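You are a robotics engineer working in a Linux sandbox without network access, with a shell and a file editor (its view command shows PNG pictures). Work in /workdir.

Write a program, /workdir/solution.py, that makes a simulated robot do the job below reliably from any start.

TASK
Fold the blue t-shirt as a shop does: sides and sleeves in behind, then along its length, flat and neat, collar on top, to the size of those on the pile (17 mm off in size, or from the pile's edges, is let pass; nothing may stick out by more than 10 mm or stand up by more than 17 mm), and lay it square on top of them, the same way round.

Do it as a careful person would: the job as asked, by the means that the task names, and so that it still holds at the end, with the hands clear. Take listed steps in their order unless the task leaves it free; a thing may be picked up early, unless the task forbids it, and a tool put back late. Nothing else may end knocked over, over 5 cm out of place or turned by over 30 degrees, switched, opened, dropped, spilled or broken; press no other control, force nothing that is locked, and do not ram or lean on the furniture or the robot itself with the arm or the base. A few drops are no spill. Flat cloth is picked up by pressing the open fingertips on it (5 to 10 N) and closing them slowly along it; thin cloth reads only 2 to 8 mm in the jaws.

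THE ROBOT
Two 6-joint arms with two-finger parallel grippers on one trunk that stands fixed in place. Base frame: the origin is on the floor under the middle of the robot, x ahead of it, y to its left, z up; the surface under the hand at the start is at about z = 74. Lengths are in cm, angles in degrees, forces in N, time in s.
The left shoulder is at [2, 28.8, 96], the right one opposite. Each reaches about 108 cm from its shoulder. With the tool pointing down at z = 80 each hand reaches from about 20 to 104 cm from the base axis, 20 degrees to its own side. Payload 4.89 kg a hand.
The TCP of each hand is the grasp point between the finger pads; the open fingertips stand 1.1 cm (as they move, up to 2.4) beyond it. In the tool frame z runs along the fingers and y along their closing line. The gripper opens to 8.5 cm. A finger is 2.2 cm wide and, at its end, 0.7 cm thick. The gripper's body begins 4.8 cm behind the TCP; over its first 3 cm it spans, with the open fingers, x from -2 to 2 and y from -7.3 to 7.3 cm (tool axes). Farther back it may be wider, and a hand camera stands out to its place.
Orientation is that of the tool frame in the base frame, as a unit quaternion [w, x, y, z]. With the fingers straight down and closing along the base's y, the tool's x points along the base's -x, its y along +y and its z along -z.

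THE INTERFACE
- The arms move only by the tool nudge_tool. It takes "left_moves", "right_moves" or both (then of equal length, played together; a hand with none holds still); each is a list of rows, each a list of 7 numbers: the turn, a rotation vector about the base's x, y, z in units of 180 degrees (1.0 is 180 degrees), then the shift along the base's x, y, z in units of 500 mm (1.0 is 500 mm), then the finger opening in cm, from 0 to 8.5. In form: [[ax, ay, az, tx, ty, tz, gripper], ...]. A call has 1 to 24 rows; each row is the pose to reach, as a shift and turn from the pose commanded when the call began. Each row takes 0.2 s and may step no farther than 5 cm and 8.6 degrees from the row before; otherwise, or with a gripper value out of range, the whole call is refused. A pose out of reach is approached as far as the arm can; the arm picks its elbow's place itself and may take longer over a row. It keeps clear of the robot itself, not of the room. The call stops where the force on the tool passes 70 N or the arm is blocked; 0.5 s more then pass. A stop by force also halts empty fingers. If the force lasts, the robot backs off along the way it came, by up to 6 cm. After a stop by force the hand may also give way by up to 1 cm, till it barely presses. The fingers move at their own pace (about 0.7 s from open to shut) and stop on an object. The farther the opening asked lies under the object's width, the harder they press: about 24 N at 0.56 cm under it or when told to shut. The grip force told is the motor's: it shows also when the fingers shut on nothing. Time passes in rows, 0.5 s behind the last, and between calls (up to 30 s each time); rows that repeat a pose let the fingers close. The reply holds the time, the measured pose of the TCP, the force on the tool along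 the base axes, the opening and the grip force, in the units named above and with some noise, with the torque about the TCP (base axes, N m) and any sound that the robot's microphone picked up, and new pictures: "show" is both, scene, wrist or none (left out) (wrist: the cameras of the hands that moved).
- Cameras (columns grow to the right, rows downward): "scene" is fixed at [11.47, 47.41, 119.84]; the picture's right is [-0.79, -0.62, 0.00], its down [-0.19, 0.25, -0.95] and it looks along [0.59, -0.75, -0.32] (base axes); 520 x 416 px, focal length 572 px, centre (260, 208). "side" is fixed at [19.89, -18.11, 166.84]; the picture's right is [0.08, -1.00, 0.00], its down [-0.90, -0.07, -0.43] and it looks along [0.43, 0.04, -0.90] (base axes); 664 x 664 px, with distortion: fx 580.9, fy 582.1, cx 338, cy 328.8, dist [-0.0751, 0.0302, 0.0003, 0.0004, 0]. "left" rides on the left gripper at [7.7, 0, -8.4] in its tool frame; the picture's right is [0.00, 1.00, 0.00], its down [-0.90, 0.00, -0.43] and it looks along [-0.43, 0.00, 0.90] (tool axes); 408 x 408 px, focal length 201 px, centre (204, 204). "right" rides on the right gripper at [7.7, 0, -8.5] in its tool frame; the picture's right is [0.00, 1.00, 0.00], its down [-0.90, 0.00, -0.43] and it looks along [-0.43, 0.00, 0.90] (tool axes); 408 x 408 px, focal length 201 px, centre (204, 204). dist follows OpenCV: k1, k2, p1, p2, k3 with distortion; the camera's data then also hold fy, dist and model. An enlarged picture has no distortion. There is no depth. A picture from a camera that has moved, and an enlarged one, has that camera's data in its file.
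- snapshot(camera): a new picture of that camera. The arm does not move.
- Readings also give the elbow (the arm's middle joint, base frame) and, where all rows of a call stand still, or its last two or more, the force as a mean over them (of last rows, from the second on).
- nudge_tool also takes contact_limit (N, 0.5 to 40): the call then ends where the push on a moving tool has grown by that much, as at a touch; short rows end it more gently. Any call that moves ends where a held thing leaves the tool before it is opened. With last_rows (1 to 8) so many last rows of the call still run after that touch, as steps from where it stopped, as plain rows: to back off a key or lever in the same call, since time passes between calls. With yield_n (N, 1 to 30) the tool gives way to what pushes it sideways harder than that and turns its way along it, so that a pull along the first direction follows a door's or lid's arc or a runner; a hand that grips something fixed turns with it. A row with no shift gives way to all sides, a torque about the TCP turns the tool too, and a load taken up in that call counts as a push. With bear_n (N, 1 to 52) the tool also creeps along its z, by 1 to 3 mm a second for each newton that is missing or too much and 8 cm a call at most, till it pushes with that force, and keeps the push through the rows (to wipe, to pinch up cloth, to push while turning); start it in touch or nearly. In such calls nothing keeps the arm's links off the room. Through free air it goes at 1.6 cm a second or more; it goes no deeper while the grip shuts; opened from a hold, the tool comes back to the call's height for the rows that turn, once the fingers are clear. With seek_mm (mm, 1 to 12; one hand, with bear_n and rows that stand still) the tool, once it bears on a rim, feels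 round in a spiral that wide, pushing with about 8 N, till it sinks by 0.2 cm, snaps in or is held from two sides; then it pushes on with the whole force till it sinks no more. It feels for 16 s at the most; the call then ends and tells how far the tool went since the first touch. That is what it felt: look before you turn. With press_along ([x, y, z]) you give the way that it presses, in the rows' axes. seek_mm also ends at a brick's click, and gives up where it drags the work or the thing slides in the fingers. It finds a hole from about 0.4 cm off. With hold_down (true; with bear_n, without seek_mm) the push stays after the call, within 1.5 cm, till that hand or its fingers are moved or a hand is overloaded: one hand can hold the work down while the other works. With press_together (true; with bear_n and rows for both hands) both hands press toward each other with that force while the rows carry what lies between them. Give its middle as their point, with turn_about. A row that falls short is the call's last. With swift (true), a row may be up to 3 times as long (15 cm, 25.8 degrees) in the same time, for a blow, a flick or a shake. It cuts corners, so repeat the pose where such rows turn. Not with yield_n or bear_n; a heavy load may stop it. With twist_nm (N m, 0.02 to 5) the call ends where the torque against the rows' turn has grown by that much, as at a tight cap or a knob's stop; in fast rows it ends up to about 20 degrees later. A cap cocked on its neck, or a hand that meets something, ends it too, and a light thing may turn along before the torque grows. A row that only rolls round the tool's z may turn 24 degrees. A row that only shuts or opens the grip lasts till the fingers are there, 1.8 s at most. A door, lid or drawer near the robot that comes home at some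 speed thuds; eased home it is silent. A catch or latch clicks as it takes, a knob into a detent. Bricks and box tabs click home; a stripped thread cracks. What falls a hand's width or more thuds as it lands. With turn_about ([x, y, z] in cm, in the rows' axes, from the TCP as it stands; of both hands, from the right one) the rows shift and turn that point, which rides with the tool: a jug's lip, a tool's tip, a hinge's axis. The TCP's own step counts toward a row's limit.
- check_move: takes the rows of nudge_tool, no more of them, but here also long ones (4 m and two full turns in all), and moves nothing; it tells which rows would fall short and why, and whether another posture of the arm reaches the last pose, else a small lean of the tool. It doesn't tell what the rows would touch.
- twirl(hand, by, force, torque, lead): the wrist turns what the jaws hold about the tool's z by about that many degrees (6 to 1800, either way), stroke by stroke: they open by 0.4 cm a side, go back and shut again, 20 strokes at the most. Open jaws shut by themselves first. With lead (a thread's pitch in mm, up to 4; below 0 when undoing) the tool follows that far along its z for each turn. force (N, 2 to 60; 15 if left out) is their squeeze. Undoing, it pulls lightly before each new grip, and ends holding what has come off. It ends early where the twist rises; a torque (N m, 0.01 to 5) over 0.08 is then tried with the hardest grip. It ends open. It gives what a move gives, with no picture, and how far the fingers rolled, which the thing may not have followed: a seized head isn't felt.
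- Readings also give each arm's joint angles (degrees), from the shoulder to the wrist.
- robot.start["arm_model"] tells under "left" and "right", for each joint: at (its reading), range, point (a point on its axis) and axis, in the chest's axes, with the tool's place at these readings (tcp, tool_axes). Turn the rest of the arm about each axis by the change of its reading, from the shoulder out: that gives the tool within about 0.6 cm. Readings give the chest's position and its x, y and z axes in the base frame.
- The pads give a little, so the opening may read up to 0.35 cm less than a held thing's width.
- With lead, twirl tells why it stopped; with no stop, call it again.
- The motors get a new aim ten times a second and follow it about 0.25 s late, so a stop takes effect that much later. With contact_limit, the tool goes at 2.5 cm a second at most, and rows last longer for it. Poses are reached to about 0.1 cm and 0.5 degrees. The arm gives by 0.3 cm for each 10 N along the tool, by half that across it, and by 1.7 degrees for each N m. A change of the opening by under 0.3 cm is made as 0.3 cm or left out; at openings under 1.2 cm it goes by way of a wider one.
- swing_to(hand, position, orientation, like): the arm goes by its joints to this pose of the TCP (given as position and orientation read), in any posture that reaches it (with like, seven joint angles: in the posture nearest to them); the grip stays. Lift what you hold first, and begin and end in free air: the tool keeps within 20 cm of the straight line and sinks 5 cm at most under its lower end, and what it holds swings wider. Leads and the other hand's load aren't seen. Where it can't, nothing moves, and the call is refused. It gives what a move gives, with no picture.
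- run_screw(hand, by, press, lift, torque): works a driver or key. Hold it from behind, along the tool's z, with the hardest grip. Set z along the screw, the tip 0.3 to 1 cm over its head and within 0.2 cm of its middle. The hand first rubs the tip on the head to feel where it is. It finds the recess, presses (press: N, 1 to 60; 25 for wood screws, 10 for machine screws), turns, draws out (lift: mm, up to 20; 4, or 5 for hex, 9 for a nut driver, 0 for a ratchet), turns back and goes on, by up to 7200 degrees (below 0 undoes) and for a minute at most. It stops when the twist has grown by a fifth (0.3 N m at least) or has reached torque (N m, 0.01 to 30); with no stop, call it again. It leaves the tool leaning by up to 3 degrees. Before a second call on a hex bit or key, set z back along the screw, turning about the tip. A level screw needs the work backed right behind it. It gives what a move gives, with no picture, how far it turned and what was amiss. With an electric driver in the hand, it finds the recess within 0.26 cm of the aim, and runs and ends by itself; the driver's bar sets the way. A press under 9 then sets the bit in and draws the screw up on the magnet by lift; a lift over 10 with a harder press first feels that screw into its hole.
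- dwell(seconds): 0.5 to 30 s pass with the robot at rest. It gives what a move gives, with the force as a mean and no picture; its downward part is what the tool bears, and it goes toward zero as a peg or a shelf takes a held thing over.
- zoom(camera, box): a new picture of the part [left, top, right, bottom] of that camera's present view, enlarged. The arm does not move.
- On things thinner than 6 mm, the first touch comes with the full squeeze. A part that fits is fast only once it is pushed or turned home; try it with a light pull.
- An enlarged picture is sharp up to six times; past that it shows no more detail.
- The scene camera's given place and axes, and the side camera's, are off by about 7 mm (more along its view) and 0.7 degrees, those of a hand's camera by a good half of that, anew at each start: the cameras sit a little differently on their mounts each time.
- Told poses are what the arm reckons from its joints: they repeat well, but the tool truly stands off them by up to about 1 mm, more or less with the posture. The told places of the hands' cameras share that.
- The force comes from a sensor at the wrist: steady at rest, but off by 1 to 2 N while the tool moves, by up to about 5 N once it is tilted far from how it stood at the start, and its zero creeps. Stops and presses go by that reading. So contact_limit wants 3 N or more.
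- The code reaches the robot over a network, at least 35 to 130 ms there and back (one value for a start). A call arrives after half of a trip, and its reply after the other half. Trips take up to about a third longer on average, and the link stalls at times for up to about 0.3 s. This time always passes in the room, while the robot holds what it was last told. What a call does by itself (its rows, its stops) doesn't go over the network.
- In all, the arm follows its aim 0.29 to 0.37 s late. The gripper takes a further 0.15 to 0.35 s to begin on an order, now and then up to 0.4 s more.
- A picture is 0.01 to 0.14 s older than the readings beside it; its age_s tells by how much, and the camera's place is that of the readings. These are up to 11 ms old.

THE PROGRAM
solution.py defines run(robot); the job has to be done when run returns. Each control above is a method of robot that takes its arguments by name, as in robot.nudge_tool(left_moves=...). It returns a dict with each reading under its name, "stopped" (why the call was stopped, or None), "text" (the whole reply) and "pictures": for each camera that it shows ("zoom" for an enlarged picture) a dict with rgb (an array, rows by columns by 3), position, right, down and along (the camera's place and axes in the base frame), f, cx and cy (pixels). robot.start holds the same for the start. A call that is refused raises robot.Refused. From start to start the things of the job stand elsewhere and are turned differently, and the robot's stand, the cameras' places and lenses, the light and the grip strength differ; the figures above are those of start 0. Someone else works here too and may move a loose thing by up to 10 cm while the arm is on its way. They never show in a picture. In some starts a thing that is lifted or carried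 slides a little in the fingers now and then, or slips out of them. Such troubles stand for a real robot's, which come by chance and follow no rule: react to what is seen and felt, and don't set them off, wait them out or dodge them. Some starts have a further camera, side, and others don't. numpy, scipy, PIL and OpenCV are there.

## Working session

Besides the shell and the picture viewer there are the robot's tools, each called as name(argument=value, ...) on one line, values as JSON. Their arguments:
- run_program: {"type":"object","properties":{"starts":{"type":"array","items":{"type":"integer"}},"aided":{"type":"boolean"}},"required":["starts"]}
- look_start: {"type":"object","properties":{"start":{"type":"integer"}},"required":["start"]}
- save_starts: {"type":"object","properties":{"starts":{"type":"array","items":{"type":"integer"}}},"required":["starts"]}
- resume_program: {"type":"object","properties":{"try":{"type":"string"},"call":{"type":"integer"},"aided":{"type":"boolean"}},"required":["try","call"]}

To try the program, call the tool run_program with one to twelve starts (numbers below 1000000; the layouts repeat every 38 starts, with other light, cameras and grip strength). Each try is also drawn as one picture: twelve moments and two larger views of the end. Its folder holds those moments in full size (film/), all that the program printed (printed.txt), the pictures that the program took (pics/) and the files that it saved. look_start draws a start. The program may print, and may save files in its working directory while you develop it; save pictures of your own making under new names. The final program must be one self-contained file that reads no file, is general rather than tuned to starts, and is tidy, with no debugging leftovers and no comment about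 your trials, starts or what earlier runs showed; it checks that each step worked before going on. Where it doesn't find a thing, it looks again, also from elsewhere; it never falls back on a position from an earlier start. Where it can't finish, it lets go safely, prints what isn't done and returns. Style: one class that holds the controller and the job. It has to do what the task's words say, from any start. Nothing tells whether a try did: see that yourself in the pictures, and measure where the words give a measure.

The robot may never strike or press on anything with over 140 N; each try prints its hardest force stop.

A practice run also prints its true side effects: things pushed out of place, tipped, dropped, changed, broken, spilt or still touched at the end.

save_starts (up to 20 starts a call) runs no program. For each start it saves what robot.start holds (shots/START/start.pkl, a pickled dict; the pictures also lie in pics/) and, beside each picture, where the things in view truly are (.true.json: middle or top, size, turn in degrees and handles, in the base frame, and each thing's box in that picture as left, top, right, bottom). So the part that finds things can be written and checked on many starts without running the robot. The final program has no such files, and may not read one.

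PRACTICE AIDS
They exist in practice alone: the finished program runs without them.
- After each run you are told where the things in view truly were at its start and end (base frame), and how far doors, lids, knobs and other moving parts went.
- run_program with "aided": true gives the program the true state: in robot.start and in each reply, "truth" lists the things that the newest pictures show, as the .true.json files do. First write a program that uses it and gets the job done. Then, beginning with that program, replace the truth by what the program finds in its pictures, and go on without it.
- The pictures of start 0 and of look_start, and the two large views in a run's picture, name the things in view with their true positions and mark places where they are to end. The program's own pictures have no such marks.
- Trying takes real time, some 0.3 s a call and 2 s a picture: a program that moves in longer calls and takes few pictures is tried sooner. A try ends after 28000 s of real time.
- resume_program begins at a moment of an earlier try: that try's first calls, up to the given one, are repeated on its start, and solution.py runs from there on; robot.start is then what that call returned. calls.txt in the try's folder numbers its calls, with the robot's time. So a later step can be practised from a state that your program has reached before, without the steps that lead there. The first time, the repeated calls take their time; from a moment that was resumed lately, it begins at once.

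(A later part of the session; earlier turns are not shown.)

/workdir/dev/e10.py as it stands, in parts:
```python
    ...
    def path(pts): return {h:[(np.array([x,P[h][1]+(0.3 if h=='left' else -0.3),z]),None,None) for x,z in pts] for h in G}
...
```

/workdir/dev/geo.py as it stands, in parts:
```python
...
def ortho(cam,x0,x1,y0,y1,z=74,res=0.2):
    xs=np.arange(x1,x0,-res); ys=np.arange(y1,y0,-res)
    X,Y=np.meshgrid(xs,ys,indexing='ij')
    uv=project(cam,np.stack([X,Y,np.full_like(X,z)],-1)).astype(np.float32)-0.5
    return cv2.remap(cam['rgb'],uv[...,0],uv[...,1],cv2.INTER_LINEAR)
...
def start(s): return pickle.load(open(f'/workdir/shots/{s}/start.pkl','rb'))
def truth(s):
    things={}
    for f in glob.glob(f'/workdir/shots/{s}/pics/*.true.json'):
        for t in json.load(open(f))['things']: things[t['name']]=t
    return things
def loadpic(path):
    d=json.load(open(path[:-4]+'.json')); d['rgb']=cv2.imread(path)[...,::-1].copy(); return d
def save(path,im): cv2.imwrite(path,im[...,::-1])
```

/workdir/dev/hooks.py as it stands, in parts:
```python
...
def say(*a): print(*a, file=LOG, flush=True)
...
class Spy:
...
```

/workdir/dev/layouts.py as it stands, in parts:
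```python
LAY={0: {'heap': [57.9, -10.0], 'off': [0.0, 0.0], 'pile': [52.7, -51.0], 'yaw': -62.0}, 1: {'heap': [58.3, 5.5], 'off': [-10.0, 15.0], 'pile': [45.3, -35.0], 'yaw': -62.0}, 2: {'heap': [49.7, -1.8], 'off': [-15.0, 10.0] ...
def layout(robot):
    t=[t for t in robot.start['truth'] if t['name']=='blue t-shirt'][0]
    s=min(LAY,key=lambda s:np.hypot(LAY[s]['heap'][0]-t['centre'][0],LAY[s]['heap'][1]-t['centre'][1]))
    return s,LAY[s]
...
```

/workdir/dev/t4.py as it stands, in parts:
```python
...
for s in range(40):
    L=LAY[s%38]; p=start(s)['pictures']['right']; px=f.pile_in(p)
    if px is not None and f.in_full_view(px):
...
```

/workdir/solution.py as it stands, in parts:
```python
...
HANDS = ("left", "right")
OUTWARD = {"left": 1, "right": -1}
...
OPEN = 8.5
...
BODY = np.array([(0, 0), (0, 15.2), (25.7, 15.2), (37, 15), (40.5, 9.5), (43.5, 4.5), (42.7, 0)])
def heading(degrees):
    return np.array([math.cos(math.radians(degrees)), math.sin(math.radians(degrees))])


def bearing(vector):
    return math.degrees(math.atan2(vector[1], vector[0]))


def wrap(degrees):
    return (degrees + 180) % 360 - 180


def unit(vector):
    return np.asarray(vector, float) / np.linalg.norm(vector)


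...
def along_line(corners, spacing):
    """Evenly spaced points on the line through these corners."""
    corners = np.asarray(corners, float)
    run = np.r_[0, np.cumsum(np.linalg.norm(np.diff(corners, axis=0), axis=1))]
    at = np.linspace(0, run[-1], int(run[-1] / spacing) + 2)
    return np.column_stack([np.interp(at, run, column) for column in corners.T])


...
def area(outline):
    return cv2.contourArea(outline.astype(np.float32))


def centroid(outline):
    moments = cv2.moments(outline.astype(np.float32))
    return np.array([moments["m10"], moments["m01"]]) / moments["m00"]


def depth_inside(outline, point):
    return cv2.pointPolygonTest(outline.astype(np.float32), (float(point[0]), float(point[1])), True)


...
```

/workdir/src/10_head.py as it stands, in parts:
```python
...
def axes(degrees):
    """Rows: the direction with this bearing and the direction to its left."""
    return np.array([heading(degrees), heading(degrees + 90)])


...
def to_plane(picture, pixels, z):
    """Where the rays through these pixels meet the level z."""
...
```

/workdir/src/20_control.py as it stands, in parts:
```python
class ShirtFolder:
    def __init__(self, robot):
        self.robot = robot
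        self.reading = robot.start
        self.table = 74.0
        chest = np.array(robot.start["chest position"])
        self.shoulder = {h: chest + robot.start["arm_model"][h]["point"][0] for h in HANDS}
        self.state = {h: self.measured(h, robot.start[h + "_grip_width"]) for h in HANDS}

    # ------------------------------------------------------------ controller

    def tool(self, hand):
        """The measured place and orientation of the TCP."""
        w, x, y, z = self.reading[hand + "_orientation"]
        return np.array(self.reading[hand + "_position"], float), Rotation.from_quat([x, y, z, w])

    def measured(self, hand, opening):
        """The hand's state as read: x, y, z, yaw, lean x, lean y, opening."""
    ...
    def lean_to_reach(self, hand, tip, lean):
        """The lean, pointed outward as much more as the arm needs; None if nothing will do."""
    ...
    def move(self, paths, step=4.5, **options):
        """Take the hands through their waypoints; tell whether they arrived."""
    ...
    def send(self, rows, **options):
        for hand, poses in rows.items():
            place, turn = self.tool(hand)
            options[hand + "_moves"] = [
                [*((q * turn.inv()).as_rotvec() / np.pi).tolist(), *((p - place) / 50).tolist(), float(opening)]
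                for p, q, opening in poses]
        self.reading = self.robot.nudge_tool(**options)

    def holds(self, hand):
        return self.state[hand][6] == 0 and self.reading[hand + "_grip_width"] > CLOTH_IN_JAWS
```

```bash
cd /workdir; cat > dev/t5.py <<'E'
import sys; sys.path.insert(0,'dev')
from geo import *
from layouts import LAY
exec(''.join(open(f).read() for f in sorted(glob.glob('src/[123]*.py'))))
class R: start=start(0)
f=ShirtFolder(R); ims=[]
for s in (0,9,13,21,30,32):
    L=LAY[s]; x,y=L['pile']; b=(x-17,x+17,y-17,y+17); res=0.075
    p=loadpic(sorted(glob.glob(f'runs/017_start{s}/pics/*right.png'))[2]); im=ortho(p,*b,z=77.5,res=res)[:450,:450].copy()
    im=np.clip(im*(170/im.mean(axis=(0,1))[0]),0,255).astype(np.uint8)
    def draw(P,c): cv2.polylines(im,[np.c_[(b[3]-P[:,1])/res,(b[1]-P[:,0])/res].round().astype(np.int32)],True,c,1)
    t=truth(s)['folded yellow t-shirt']; 
    draw(np.array([[1,1],[1,-1],[-1,-1],[-1,1]])*[11.45,9.45]@axes(L['yaw']+90)+L['pile'],(255,0,0))
    draw(to_plane(p,f.pile_in(p),77.5),(0,0,255)); ims.append(im)
print(t,truth(32)['folded grey t-shirt'])
save('out/a.png',np.vstack([np.hstack(ims[:3]),np.hstack(ims[3:])]))
E
python dev/t5.py
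```

```text
{'name': 'folded yellow t-shirt', 'centre': [46.4, -48.9, 77.1], 'size': [18.9, 22.9, 2.1], 'yaw': -89.0, 'tilt': 0, 'foot_top_z': [76.1, 78.2]} {'name': 'folded grey t-shirt', 'centre': [47.4, -48.5, 75.0], 'size': [18.9, 22.9, 2.1], 'yaw': -92.0, 'tilt': 0, 'foot_top_z': [73.8, 76.2]}
```

View /workdir/out/a.png

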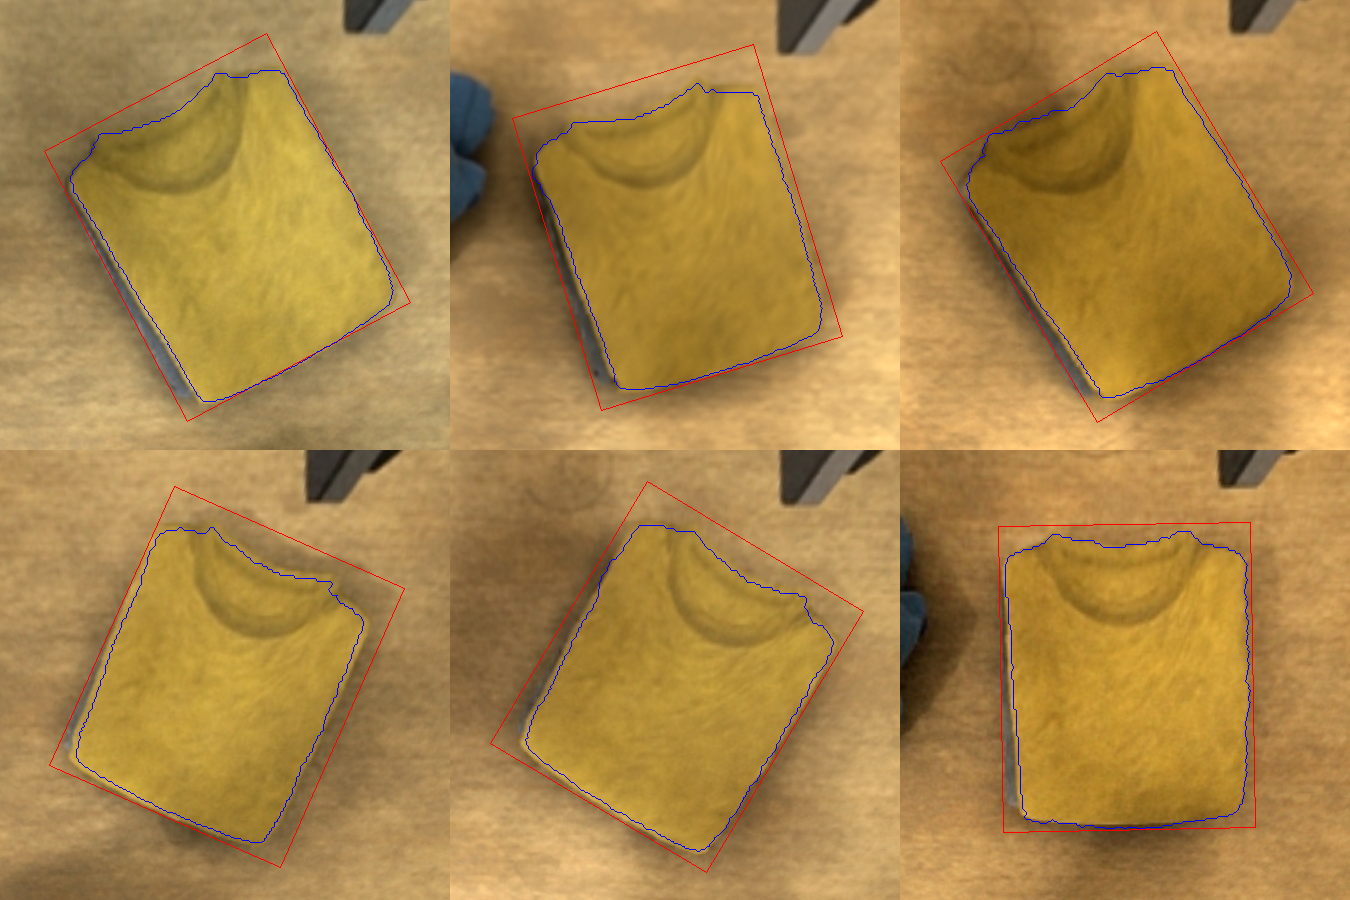

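```bash
cd /workdir; python - <<'E'
s=open('src/30_eyes.py').read()
i=s.index("        low, high = np.percentile((points - middle) @ axes(way).T, [1, 99], axis=0)")
s=s[:i]+'''        local = (points - middle) @ axes(way).T
        low, high = local.min(axis=0), local.max(axis=0)
        half = (high - low) / 2
        middle = middle + (low + half) @ axes(way)
        across = np.linspace(-0.9, 0.9, 19) * half[1]
        gaps = [-sum(depth_inside(outline, middle + (end * half[0], v) @ axes(way)) for v in across) for end in (1, -1)]
        return middle, wrap(way + 180 * np.argmax(gaps)), *(2 * half)

    @staticmethod
    def fit_body(outline):
        """Lay the body's pattern on an outline by its sides and shoulders.

        Gives the middle of the pattern's hem, the bearing of its collar and the
        share of the pattern that lies on the outline.
        """
        half = np.r_[along_line([(7, BODY[1, 1]), (22, BODY[1, 1])], 1), along_line([(39, 12), *BODY[4:]], 0.8)]
        pattern = np.r_[half, half * (1, -1)]
        points = along_line(np.r_[outline, outline[:1]], 0.2)
        tree = cKDTree(points)
        fits = []
        for way in range(0, 360, 20):
            origin = centroid(outline) - 22 * heading(way)
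            for slack in np.linspace(5, 1, 25):
                gaps, nearest = tree.query(origin + pattern @ axes(way))
                weights = 1 / (1 + (gaps / slack) ** 2) ** 2
                mean = [np.average(p, axis=0, weights=weights) for p in (pattern, points[nearest])]
                spread = (weights * (pattern - mean[0]).T) @ (points[nearest] - mean[1])
                way = math.degrees(math.atan2(spread[0, 1] - spread[1, 0], np.trace(spread)))
                origin = mean[1] - mean[0] @ axes(way)
            fits.append((origin, way, np.mean(1 / (1 + (gaps / 1.5) ** 4))))
        return max(fits, key=lambda fit: fit[2])

    def park(self, hand, beside):
        """A waypoint out of the way of the other hand and of its view."""
        return dict(xy=(min(beside[0], 52), beside[1] + 29 * OUTWARD[hand]), z=self.table + 32, yaw=0, lean=0, opening=OPEN)

    def look(self, target, height=41, hand=None):
        """A picture from above this place, by the hand that is nearer to it."""
        hand = hand or min(HANDS, key=lambda h: np.linalg.norm(target - self.shoulder[h][:2]))
        other = HANDS[hand == "left"]
        above = dict(xy=target + (7.7 - 0.14 * (height + 11), 0), z=self.table + height, yaw=0, lean=0, opening=OPEN)
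        paths = {hand: [above], other: [self.park(other, target)]}
        for h in HANDS:
            paths[h].insert(0, dict(z=max(self.state[h][2], self.table + 16)))
        if not self.move(paths):
            self.move({other: paths[other]})
            self.move({hand: paths[hand]})
        return self.robot.snapshot(camera=hand)["pictures"][hand]

    def find(self, detect, guess, name, height=41, hand=None):
        """Look for a thing until it is in full view; gives the picture and its outline in pixels."""
        for aside in ((0, 0), (0, -25), (0, 22), (-15, -10), (12, -10)):
            target = guess + aside
            for rise in (0, 3, 8):
                picture = self.look(np.clip(target, *self.lookouts), height + rise, hand)
                pixels = detect(picture)
                if pixels is None:
                    break
                if self.in_full_view(pixels):
                    return picture, pixels
                outline = to_plane(picture, pixels, self.table)
                target = (outline.min(axis=0) + outline.max(axis=0)) / 2
        raise RuntimeError(f"the {name} was not found")

    def see_shirt(self, height=41, level=0.5):
        """The shirt's outline on the bench, and whether its front shows."""
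        picture, pixels = self.find(self.shirt_in, self.shirt, "blue t-shirt", height)
        outline = to_plane(picture, pixels, self.table + level)
        self.shirt = (outline.min(axis=0) + outline.max(axis=0)) / 2
        return outline, self.shows_print(picture, pixels)

'''
open('src/30_eyes.py','w').write(s)
s=open('src/20_control.py').read()
s=s.replace('''for h in HANDS}

    # -----''','''for h in HANDS}
        self.lookouts = np.array([(35.0, -62.0), (80.0, 25.0)])     # where a hand may go to look
        self.shirt = np.array([58.0, -5.0])                         # where the shirt is thought to be
        self.front = self.back = self.left_end = self.right_wall = None
        self.pile = None

    # -----''',1)
s+='''    def yaw_for(self, hand, place, closing, turn=0):
        """The yaw that closes the fingers along this bearing and leaves the wrist most room to turn."""
        arm = bearing(place - self.shoulder[hand][:2]) + 12 * OUTWARD[hand]
        yaws = arm + wrap(np.array([closing - 90, closing + 90]) + turn / 2 - arm) - turn / 2
        return min(yaws, key=lambda yaw: abs(yaw + turn / 2 - arm))

    def pinch(self, places, yaws, opening=3.5, thickness=0.4):
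        """Press the open fingertips on the cloth and shut them; tell whether every hand holds it."""
        paths = {h: [dict(xy=places[h], z=self.table + 10, yaw=yaws[h], lean=0, opening=opening),
                     dict(z=self.table + thickness)] for h in places}
        if not self.move(paths):
            return False
        self.send({h: [(*self.tool(h), gap) for gap in (opening, opening, 0, 0, 0)] for h in places}, bear_n=7)
        for hand in places:
            self.state[hand][[2, 6]] = self.measured(hand, 0)[[2, 6]]
        return all(self.holds(h) for h in places)

    def let_go(self, hands=HANDS, onward=(0, 0), opening=2.0):
        """Open the fingers a little and draw them off the cloth, onward and up."""
        self.move({h: [dict(opening=opening)] for h in hands})
        onward = np.asarray(onward, float)
        self.move({h: [dict(by=(*2 * onward, 2)), dict(by=(*onward, 9))] for h in hands})

'''
open('src/20_control.py','w').write(s)
E
cat > src/40_spread.py <<'E'
    # ---------------------------------------------------------------- survey

    def survey(self):
        """Find the shirt, the pile and the free part of the bench."""
        for hand in HANDS:
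            pixels = self.shirt_in(self.robot.start["pictures"][hand])
            if pixels is not None:
                self.shirt = centroid(to_plane(self.robot.start["pictures"][hand], pixels, self.table))
                break
        self.move({h: [dict(z=self.table + 34)] for h in HANDS})
        heap, _ = self.see_shirt()
        for aside in ((-14, 5), (-20, 8), (-9, 0)):
            bench = self.bench_in(self.look(self.shirt + aside, 43), heap)
            if bench:
                self.front, self.back, self.left_end = bench
                break
        else:
            raise RuntimeError("the bench's edges were not found")
        self.lookouts[:, 0] = self.front + 12, self.back - 20
        self.see_pile(np.array([self.front + 27, self.left_end - 66]))

    def see_pile(self, guess):
        """Measure the pile: its height from how much larger it looks from nearer by."""
        far, far_pixels = self.find(self.pile_in, guess, "pile", 38, "right")
        middle = centroid(to_plane(far, far_pixels, self.table + 4))
        xs, ys = middle[0] + np.arange(-20, 10, 0.5), middle[1] - np.arange(0, 50, 0.5)
        hue = self.top_view(far, xs, ys)[..., 0].T
        hue[:, (xs < self.front + 1) | (xs > self.back - 1)] = np.nan
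        hue[hue < np.nanpercentile(hue[:20], 80) - 0.3] = np.nan
        self.right_wall = self.end_of_wood(ys, hue) or middle[1] - 18
        self.lookouts[0, 1] = self.right_wall + 21
        near, near_pixels = self.find(self.pile_in, middle, "pile", 22, "right")
        levels = self.table + np.arange(1, 10, 0.1)
        top = min(levels, key=lambda z: abs(area(to_plane(far, far_pixels, z)) - area(to_plane(near, near_pixels, z))))
        self.pile_outline = to_plane(near, near_pixels, top)
        self.pile = self.rectangle(self.pile_outline)
        self.pile_top = top

    def free_strip(self):
        """The stretch of bench, in y, between the pile and the things on the left."""
        return self.pile_outline[:, 1].max() + 1, self.left_end

    # ------------------------------------------------------------- spreading

    @staticmethod
    def pair(middle, line, span):
        """Places for the two hands; the line runs from the right hand to the left."""
        return {h: middle + OUTWARD[h] * span / 2 * heading(line) for h in HANDS}

    def lay_track(self, line, way, span, length):
        """Where the hands' middle begins and ends a lay of this length along this bearing."""
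        right, left = self.free_strip()
        if way == 180:
            y = np.clip(0, *sorted((right + 24, left - 24))) if left - right > 48 else (left + right) / 2
            return np.array([self.back - 12, y]), np.array([max(self.front + 7, self.back - 16 - length), y])
        ends = np.clip(np.clip(0, right + 24, left - 26) + np.array([-21, 21]), right + 5, left - 7)
        return [np.array([self.front + 9 + span / 2, y]) for y in (ends if way == 90 else ends[::-1])]

    def strain(self, line, way, span, length):
        """How far the hands would have to lean for such a lay."""
        leans = [self.lean_to_reach(h, np.r_[place, self.table + z], (0, 0))
                 for middle, z in zip(self.lay_track(line, way, span, length), (length + 3, 1))
                 for h, place in self.pair(middle, line, span).items()]
        return max(180 if lean is None else np.linalg.norm(lean) for lean in leans)

    def relay(self, grips, length, turn=None, stretch=0):
        """Hang the shirt from two places and lay it out again; gives the bearing of the lay, or None.

        With a turn, the hanging shirt is turned by that much and laid toward the robot.
        Without one it is laid sideways, from where it can be taken up either way round.
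        """
        first = bearing(grips[0] - grips[1])
        span = np.linalg.norm(grips[0] - grips[1])
        if abs(wrap(first + (turn or 0) - 90)) > 90:
            grips, first = grips[::-1], first + 180
        first = 90 + wrap(first - 90)
        line, way = 90, 180
        if turn is None:
            line, way = min(((a, b) for a in (0, 180) for b in (90, -90)),
                            key=lambda c: max(25, self.strain(*c, span + stretch, length)) + abs(c[0] - first) / 20)
        places = dict(zip(HANDS, grips))
        yaws = {h: self.yaw_for(h, places[h], first + 90, line - first) for h in HANDS}
        if not self.pinch(places, yaws):
            self.let_go()
            return None
        middle = (grips[0] + grips[1]) / 2

        def waypoint(at, height, now=line, **more):
            return {h: dict(xy=place, z=self.table + height, yaw=yaws[h] + now - first, **more)
                    for h, place in self.pair(at, now, span).items()}

        def follow(waypoints, **options):
            arrived = self.move({h: [w[h] for w in waypoints] for h in HANDS}, **options)
            return arrived and all(self.holds(h) for h in HANDS)

        begin, end = self.lay_track(line, way, span + stretch, length)
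        above = (middle + self.shirt) / 2
        held = follow([waypoint(middle, 6, first), waypoint(above, 24, first)])
        if held and stretch:
            span += stretch
            follow([waypoint(above, 24, first)], step=0.45, contact_limit=3)
            span = np.linalg.norm((self.state["left"] - self.state["right"])[:2]) - 1.2
            held = all(self.holds(h) for h in HANDS)
        travel, ahead = np.linalg.norm(end - begin), heading(way)
        carry = [waypoint(above, length, first)]
        carry += [waypoint(above + share * (begin - above), length + 3, first + share * (line - first),
                           lean=-20 * share * ahead * (way == 180)) for share in (0.25, 0.5, 0.75, 1, 1, 1)]
        lay = [waypoint(begin + ahead, length - 1), waypoint(begin + (travel - 9) * ahead, 6.5),
               waypoint(end, 1.3, lean=-self.end_lean * ahead * (way == 180))]
        held = held and follow(carry) and follow(lay, step=4)
        self.shirt = (begin + end) / 2
        if not held:
            self.put_down()
            return None
        self.let_go(onward=ahead)
        return way

    def put_down(self):
        """Lower whatever is still held onto the middle of the free bench, and let go."""
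        holding = [h for h in HANDS if self.holds(h)]
        if holding:
            self.shirt = np.array([self.front + 25, np.mean(self.free_strip())])
            shift = self.shirt - np.mean([self.state[h][:2] for h in holding], axis=0)
            paths = {h: [dict(by=shift + (8, 0)), dict(by=(-16, 0), z=self.table + 5, lean=0)] for h in holding}
            paths.update({h: [self.park(h, self.shirt)] for h in HANDS if h not in holding})
            self.move(paths)
        self.let_go()

    @staticmethod
    def inset(outline, point, depth):
        """The place this deep inside the outline, beside its nearest point."""
        edge = outline[np.argmin(np.linalg.norm(outline - point, axis=1))]
        tried = [edge + depth * heading(degrees) for degrees in range(0, 360, 10)]
        return max(tried, key=lambda place: depth_inside(outline, place))

    def spread(self):
        """Bring the shirt to lie flat and face down, its collar toward the robot."""
        laid = None
        for attempt in range(self.passes):
            outline, face_up = self.see_shirt()
            origin, way, match = self.fit_body(outline)
            self.note("fit", origin, way, match, face_up, area(outline))
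            stretch = 6
            if match > 0.7 and area(outline) > 1000:
                grips = [self.inset(outline, origin + (self.shoulder_grip[0], side * self.shoulder_grip[1]) @ axes(way), 1.5) for side in (1, -1)]
                length, stretch, turn = self.shoulder_grip[0] - 1, 0, wrap(-way + 180 * (not face_up))
            elif laid is not None:
                corners = [outline[np.argmax(outline @ heading(laid + side))] for side in (135, -135)]
                edge = unit(corners[0] - corners[1])
                inward = unit(heading(laid) - edge * (heading(laid) @ edge))
                grips = [corner - side * 1.6 * edge + 1.2 * inward for corner, side in zip(corners, (1, -1))]
                length, turn = 42, wrap(-bearing(inward) + 180 * (not face_up))
            else:
                hull = cv2.convexHull(outline.astype(np.float32))[:, 0]
                gaps = np.linalg.norm(hull[:, None] - hull, axis=-1)
                grips = [self.inset(outline, hull[i], 2.2) for i in np.unravel_index(gaps.argmax(), gaps.shape)]
                length, turn = 38, 180
            self.note("grips", grips, turn)
            laid = self.relay(grips, length, turn if abs(turn) < 112 else None, stretch)

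E
cat > dev/x2.py <<'E'
class Dev(ShirtFolder):
    passes=3; end_lean=40; shoulder_grip=(38.8,12.3)
    def note(self,*a): say('  >',*[np.round(x,2).tolist() if not isinstance(x,str) else x for x in a])
def run(robot):
    f=Dev(Spy(robot)); s,L=layout(robot); k=[0,9,13,21,30,32,2,23,16].index(s)
    f.shoulder_grip=[(38.8,12.3),(40.2,10),(37.2,14.3)][k%3]; f.end_lean=[40,40,15][k//3]
    f.survey(); f.note('bench',f.front,f.back,f.left_end,f.right_wall,L['off'],'pile',*f.pile,f.pile_top,L['pile'],L['yaw']+90)
    f.spread()
    o,up=f.see_shirt(); f.note('fit',*f.fit_body(o),up,area(o))
E
cat src/*.py dev/hooks.py dev/layouts.py dev/x2.py > solution.py; python -c "
exec(open('/workdir/solution.py').read().replace('log.txt','/tmp/log.txt'))
import sys; sys.path.insert(0,'dev')
from geo import *
class R: start=start(0)
f=ShirtFolder(R)
for s,fs in ((2,('009','024')),(4,('009','022')),(11,('009','022')),(12,('009','022'))):
  for n in fs:
    p=loadpic(f'runs/005_start{s}/pics/{n}_left.png'); px=f.shirt_in(p); o=to_plane(p,px,74.5); t=time.time(); r=f.fit_body(o); print(s,n,r[0].round(1),round(r[1]),r[2].round(2),f.shows_print(p,px),round(area(o)),f.in_full_view(px),round(time.time()-t,2))
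"
```

```text
2 009 [ 35.7 -19.2] 84 0.7 True 893 True 0.03
2 024 [19.6  8.8] 1 1.0 False 1291 True 0.04
4 009 [30.3  7.7] -11 0.63 True 787 True 0.03
4 022 [26.5  7.5] -2 0.97 False 1062 True 0.03
11 009 [19.4  7.4] -4 0.76 True 918 True 0.03
11 022 [25.1  3.8] -1 0.96 False 1196 True 0.03
12 009 [17.4  8.5] -11 0.68 True 850 True 0.03
12 022 [22.9  7.2] 0 0.98 False 1167 True 0.03
```

```bash
cd /workdir; ls; ls src dev runs | head -100; cat src/10_head.py src/20_control.py
```

```text
__pycache__
dev
out
pics
runs
shots
solution.py
src
start0
dev:
base.py
e1.py
e10.py
e11.py
e2.py
e3.py
e4.py
e5.py
e6.py
e7.py
e8.py
e9.py
geo.py
hooks.py
layouts.py
mont.py
ov2.py
overview.py
t1.py
t2.py
t3.py
t4.py
t5.py
top.py
x1.py
x2.py

runs:
003_start0
004_start0
004_start1
004_start13
005_start11
005_start12
005_start13
005_start17
005_start2
005_start20
005_start29
005_start30
005_start31
005_start33
005_start35
005_start4
006_start2
007_start2
008_start2
009_start2
010_start2
011_start2
012_start2
013_start2
014_start2
015_start2
016_start2
017_start0
017_start13
017_start21
017_start30
017_start32
017_start9

src:
10_head.py
20_control.py
30_eyes.py
40_spread.py
"""Spread the blue t-shirt, fold it as a shop does and lay it on the pile.

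Lengths are in cm and angles in degrees, in the base frame.  A hand's state is
the place of its shut fingertips, its yaw, its lean and its opening.
"""
import math

import cv2
import numpy as np
from scipy.spatial import cKDTree
from scipy.spatial.transform import Rotation

HANDS = ("left", "right")
OUTWARD = {"left": 1, "right": -1}
FINGERS_DOWN = Rotation.from_quat([0, 1, 0, 0])

# The arm.
FINGERTIP = 2.45        # shut fingertips beyond the TCP
HAND_LENGTH = 24.2      # wrist centre to TCP
WRIST_LINK = 10.0       # end of the forearm to the wrist centre
WRIST_OFFSET = 13.4     # wrist centre beside the plane of the arm
ARM_LENGTH = 80.9       # shoulder to the end of the forearm, elbow all but straight
ROW_TURN = 8.0
OPEN = 8.5
CLOTH_IN_JAWS = 0.1     # shut jaws that read more than this hold cloth

# Half the outline of the flat body, from the middle of the hem to the neck:
# (distance from the hem, distance from the middle line).
BODY = np.array([(0, 0), (0, 15.2), (25.7, 15.2), (37, 15), (40.5, 9.5), (43.5, 4.5), (42.7, 0)])


def heading(degrees):
    return np.array([math.cos(math.radians(degrees)), math.sin(math.radians(degrees))])


def bearing(vector):
    return math.degrees(math.atan2(vector[1], vector[0]))


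def wrap(degrees):
    return (degrees + 180) % 360 - 180


def unit(vector):
    return np.asarray(vector, float) / np.linalg.norm(vector)


def axes(degrees):
    """Rows: the direction with this bearing and the direction to its left."""
    return np.array([heading(degrees), heading(degrees + 90)])


def along_line(corners, spacing):
    """Evenly spaced points on the line through these corners."""
    corners = np.asarray(corners, float)
    run = np.r_[0, np.cumsum(np.linalg.norm(np.diff(corners, axis=0), axis=1))]
    at = np.linspace(0, run[-1], int(run[-1] / spacing) + 2)
    return np.column_stack([np.interp(at, run, column) for column in corners.T])


def orientation(yaw, lean):
    """Fingers down, turned by yaw, then pointed toward the lean vector by its length."""
    tilt = Rotation.from_rotvec([lean[1], -lean[0], 0], degrees=True)
    return tilt * Rotation.from_euler("z", yaw, degrees=True) * FINGERS_DOWN


def to_plane(picture, pixels, z):
    """Where the rays through these pixels meet the level z."""
    pixels = np.asarray(pixels, float) + 0.5
    rays = (np.outer(pixels[:, 0] - picture["cx"], picture["right"])
            + np.outer(pixels[:, 1] - picture["cy"], picture["down"])
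            + picture["f"] * np.asarray(picture["along"]))
    eye = np.asarray(picture["position"], float)
    return eye[:2] + rays[:, :2] * ((z - eye[2]) / np.minimum(rays[:, 2:], -1.0))


def to_pixels(picture, points):
    """Where these points in space lie in the picture."""
    rays = np.asarray(points, float) - picture["position"]
    depth = np.maximum(rays @ picture["along"], 1e-3)
    return np.stack([picture["cx"] + picture["f"] * (rays @ picture["right"]) / depth,
                     picture["cy"] + picture["f"] * (rays @ picture["down"]) / depth], -1) - 0.5


def area(outline):
    return cv2.contourArea(outline.astype(np.float32))


def centroid(outline):
    moments = cv2.moments(outline.astype(np.float32))
    return np.array([moments["m10"], moments["m01"]]) / moments["m00"]


def depth_inside(outline, point):
    return cv2.pointPolygonTest(outline.astype(np.float32), (float(point[0]), float(point[1])), True)


class ShirtFolder:
    def __init__(self, robot):
        self.robot = robot
        self.reading = robot.start
        self.table = 74.0
        chest = np.array(robot.start["chest position"])
        self.shoulder = {h: chest + robot.start["arm_model"][h]["point"][0] for h in HANDS}
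        self.state = {h: self.measured(h, robot.start[h + "_grip_width"]) for h in HANDS}
        self.lookouts = np.array([(35.0, -62.0), (80.0, 25.0)])     # where a hand may go to look
        self.shirt = np.array([58.0, -5.0])                         # where the shirt is thought to be
        self.front = self.back = self.left_end = self.right_wall = None
        self.pile = None

    # ------------------------------------------------------------ controller

    def tool(self, hand):
        """The measured place and orientation of the TCP."""
        w, x, y, z = self.reading[hand + "_orientation"]
        return np.array(self.reading[hand + "_position"], float), Rotation.from_quat([x, y, z, w])

    def measured(self, hand, opening):
        """The hand's state as read: x, y, z, yaw, lean x, lean y, opening."""
        place, turn = self.tool(hand)
        fingers = turn.apply([0, 0, 1])
        lean = math.degrees(math.acos(min(1.0, -fingers[2]))) * heading(bearing(fingers))
        yaw = (orientation(0, lean).inv() * turn).as_rotvec(degrees=True)[2]
        arm = bearing(place - self.shoulder[hand])
        return np.r_[place + FINGERTIP * fingers, arm + wrap(-yaw - arm), lean, min(opening, OPEN)]

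    def forearm_end(self, hand, tip, lean):
        """Where the forearm ends, seen from the shoulder, for this fingertip place and lean."""
        fingers = orientation(0, lean).apply([0, 0, 1])
        wrist = tip - (FINGERTIP + HAND_LENGTH) * fingers - self.shoulder[hand]
        aside = math.asin(min(1.0, WRIST_OFFSET / np.linalg.norm(wrist[:2])))
        normal = np.r_[heading(bearing(wrist) + OUTWARD[hand] * math.degrees(aside) + 90), 0]
        return wrist + OUTWARD[hand] * WRIST_OFFSET * normal - WRIST_LINK * unit(np.cross(fingers, normal))

    def lean_to_reach(self, hand, tip, lean):
        """The lean, pointed outward as much more as the arm needs; None if nothing will do."""
        outward = unit((tip - self.shoulder[hand])[:2])
        for share in np.linspace(0, 1, 69):
            tried = (1 - share) * np.asarray(lean) + share * 68 * outward
            if np.linalg.norm(self.forearm_end(hand, tip, tried)) < ARM_LENGTH:
                return tried
        return None

    def pose(self, hand, state):
        lean = self.lean_to_reach(hand, state[:3], state[4:6])
        if lean is None:
            raise RuntimeError(f"a place is out of the {hand} arm's reach")
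        turn = orientation(state[3], lean)
        return state[:3] - FINGERTIP * turn.apply([0, 0, 1]), turn

    def plan(self, paths, step):
        """Rows (place, turn, opening) for each hand, through its waypoints in step with the other."""
        states = {h: self.state[h] for h in paths}
        last = {h: self.tool(h) for h in paths}
        rows = {h: [] for h in paths}
        for index in range(max(map(len, paths.values()))):
            goals = {h: self.changed(states[h], **path[min(index, len(path) - 1)]) for h, path in paths.items()}
            count = max(math.ceil(max(np.linalg.norm((goals[h] - states[h])[:3]) / step,
                                      np.linalg.norm((goals[h] - states[h])[3:6]) / ROW_TURN, 0.5)) for h in paths)
            for share in np.arange(1, count + 1) / count:
                poses = {h: self.pose(h, states[h] + share * (goals[h] - states[h])) for h in paths}
                shifts = {h: poses[h][0] - last[h][0] for h in paths}
                turns = {h: (poses[h][1] * last[h][1].inv()).as_rotvec(degrees=True) for h in paths}
                parts = max(math.ceil(max(np.linalg.norm(shifts[h]) / 4.9, np.linalg.norm(turns[h]) / 8.5, 0.5))
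                            for h in paths)
                for h in paths:
                    rows[h] += [(last[h][0] + part * shifts[h],
                                 Rotation.from_rotvec(part * turns[h], degrees=True) * last[h][1], goals[h][6])
                                for part in np.arange(1, parts + 1) / parts]
                last = poses
            states = goals
        return rows, states

    @staticmethod
    def changed(state, xy=None, z=None, by=None, yaw=None, lean=None, opening=None):
        state = state.copy()
        for part, value in ((slice(0, 2), xy), (2, z), (3, yaw), (slice(4, 6), lean), (6, opening)):
            if value is not None:
                state[part] = value
        if by is not None:
            state[:len(by)] += by
        return state

    def move(self, paths, step=4.5, **options):
        """Take the hands through their waypoints; tell whether they arrived."""
        rows, goals = self.plan(paths, step)
        total = len(next(iter(rows.values())))
        calls = math.ceil(total / 24)
        for call in range(calls):
            part = slice(call * total // calls, (call + 1) * total // calls)
            self.send({h: rows[h][part] for h in rows}, **options)
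            if self.reading["stopped"] or any(
                    np.linalg.norm(self.tool(h)[0] - rows[h][part][-1][0]) > 1.5 for h in rows):
                self.state.update({h: self.measured(h, rows[h][part][-1][2]) for h in rows})
                return False
        self.state.update(goals)
        return True

    def send(self, rows, **options):
        for hand, poses in rows.items():
            place, turn = self.tool(hand)
            options[hand + "_moves"] = [
                [*((q * turn.inv()).as_rotvec() / np.pi).tolist(), *((p - place) / 50).tolist(), float(opening)]
                for p, q, opening in poses]
        self.reading = self.robot.nudge_tool(**options)

    def holds(self, hand):
        return self.state[hand][6] == 0 and self.reading[hand + "_grip_width"] > CLOTH_IN_JAWS

    def yaw_for(self, hand, place, closing, turn=0):
        """The yaw that closes the fingers along this bearing and leaves the wrist most room to turn."""
        arm = bearing(place - self.shoulder[hand][:2]) + 12 * OUTWARD[hand]
        yaws = arm + wrap(np.array([closing - 90, closing + 90]) + turn / 2 - arm) - turn / 2
        return min(yaws, key=lambda yaw: abs(yaw + turn / 2 - arm))

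    def pinch(self, places, yaws, opening=3.5, thickness=0.4):
        """Press the open fingertips on the cloth and shut them; tell whether every hand holds it."""
        paths = {h: [dict(xy=places[h], z=self.table + 10, yaw=yaws[h], lean=0, opening=opening),
                     dict(z=self.table + thickness)] for h in places}
        if not self.move(paths):
            return False
        self.send({h: [(*self.tool(h), gap) for gap in (opening, opening, 0, 0, 0)] for h in places}, bear_n=7)
        for hand in places:
            self.state[hand][[2, 6]] = self.measured(hand, 0)[[2, 6]]
        return all(self.holds(h) for h in places)

    def let_go(self, hands=HANDS, onward=(0, 0), opening=2.0):
        """Open the fingers a little and draw them off the cloth, onward and up."""
        self.move({h: [dict(opening=opening)] for h in hands})
        onward = np.asarray(onward, float)
        self.move({h: [dict(by=(*2 * onward, 2)), dict(by=(*onward, 9))] for h in hands})
```

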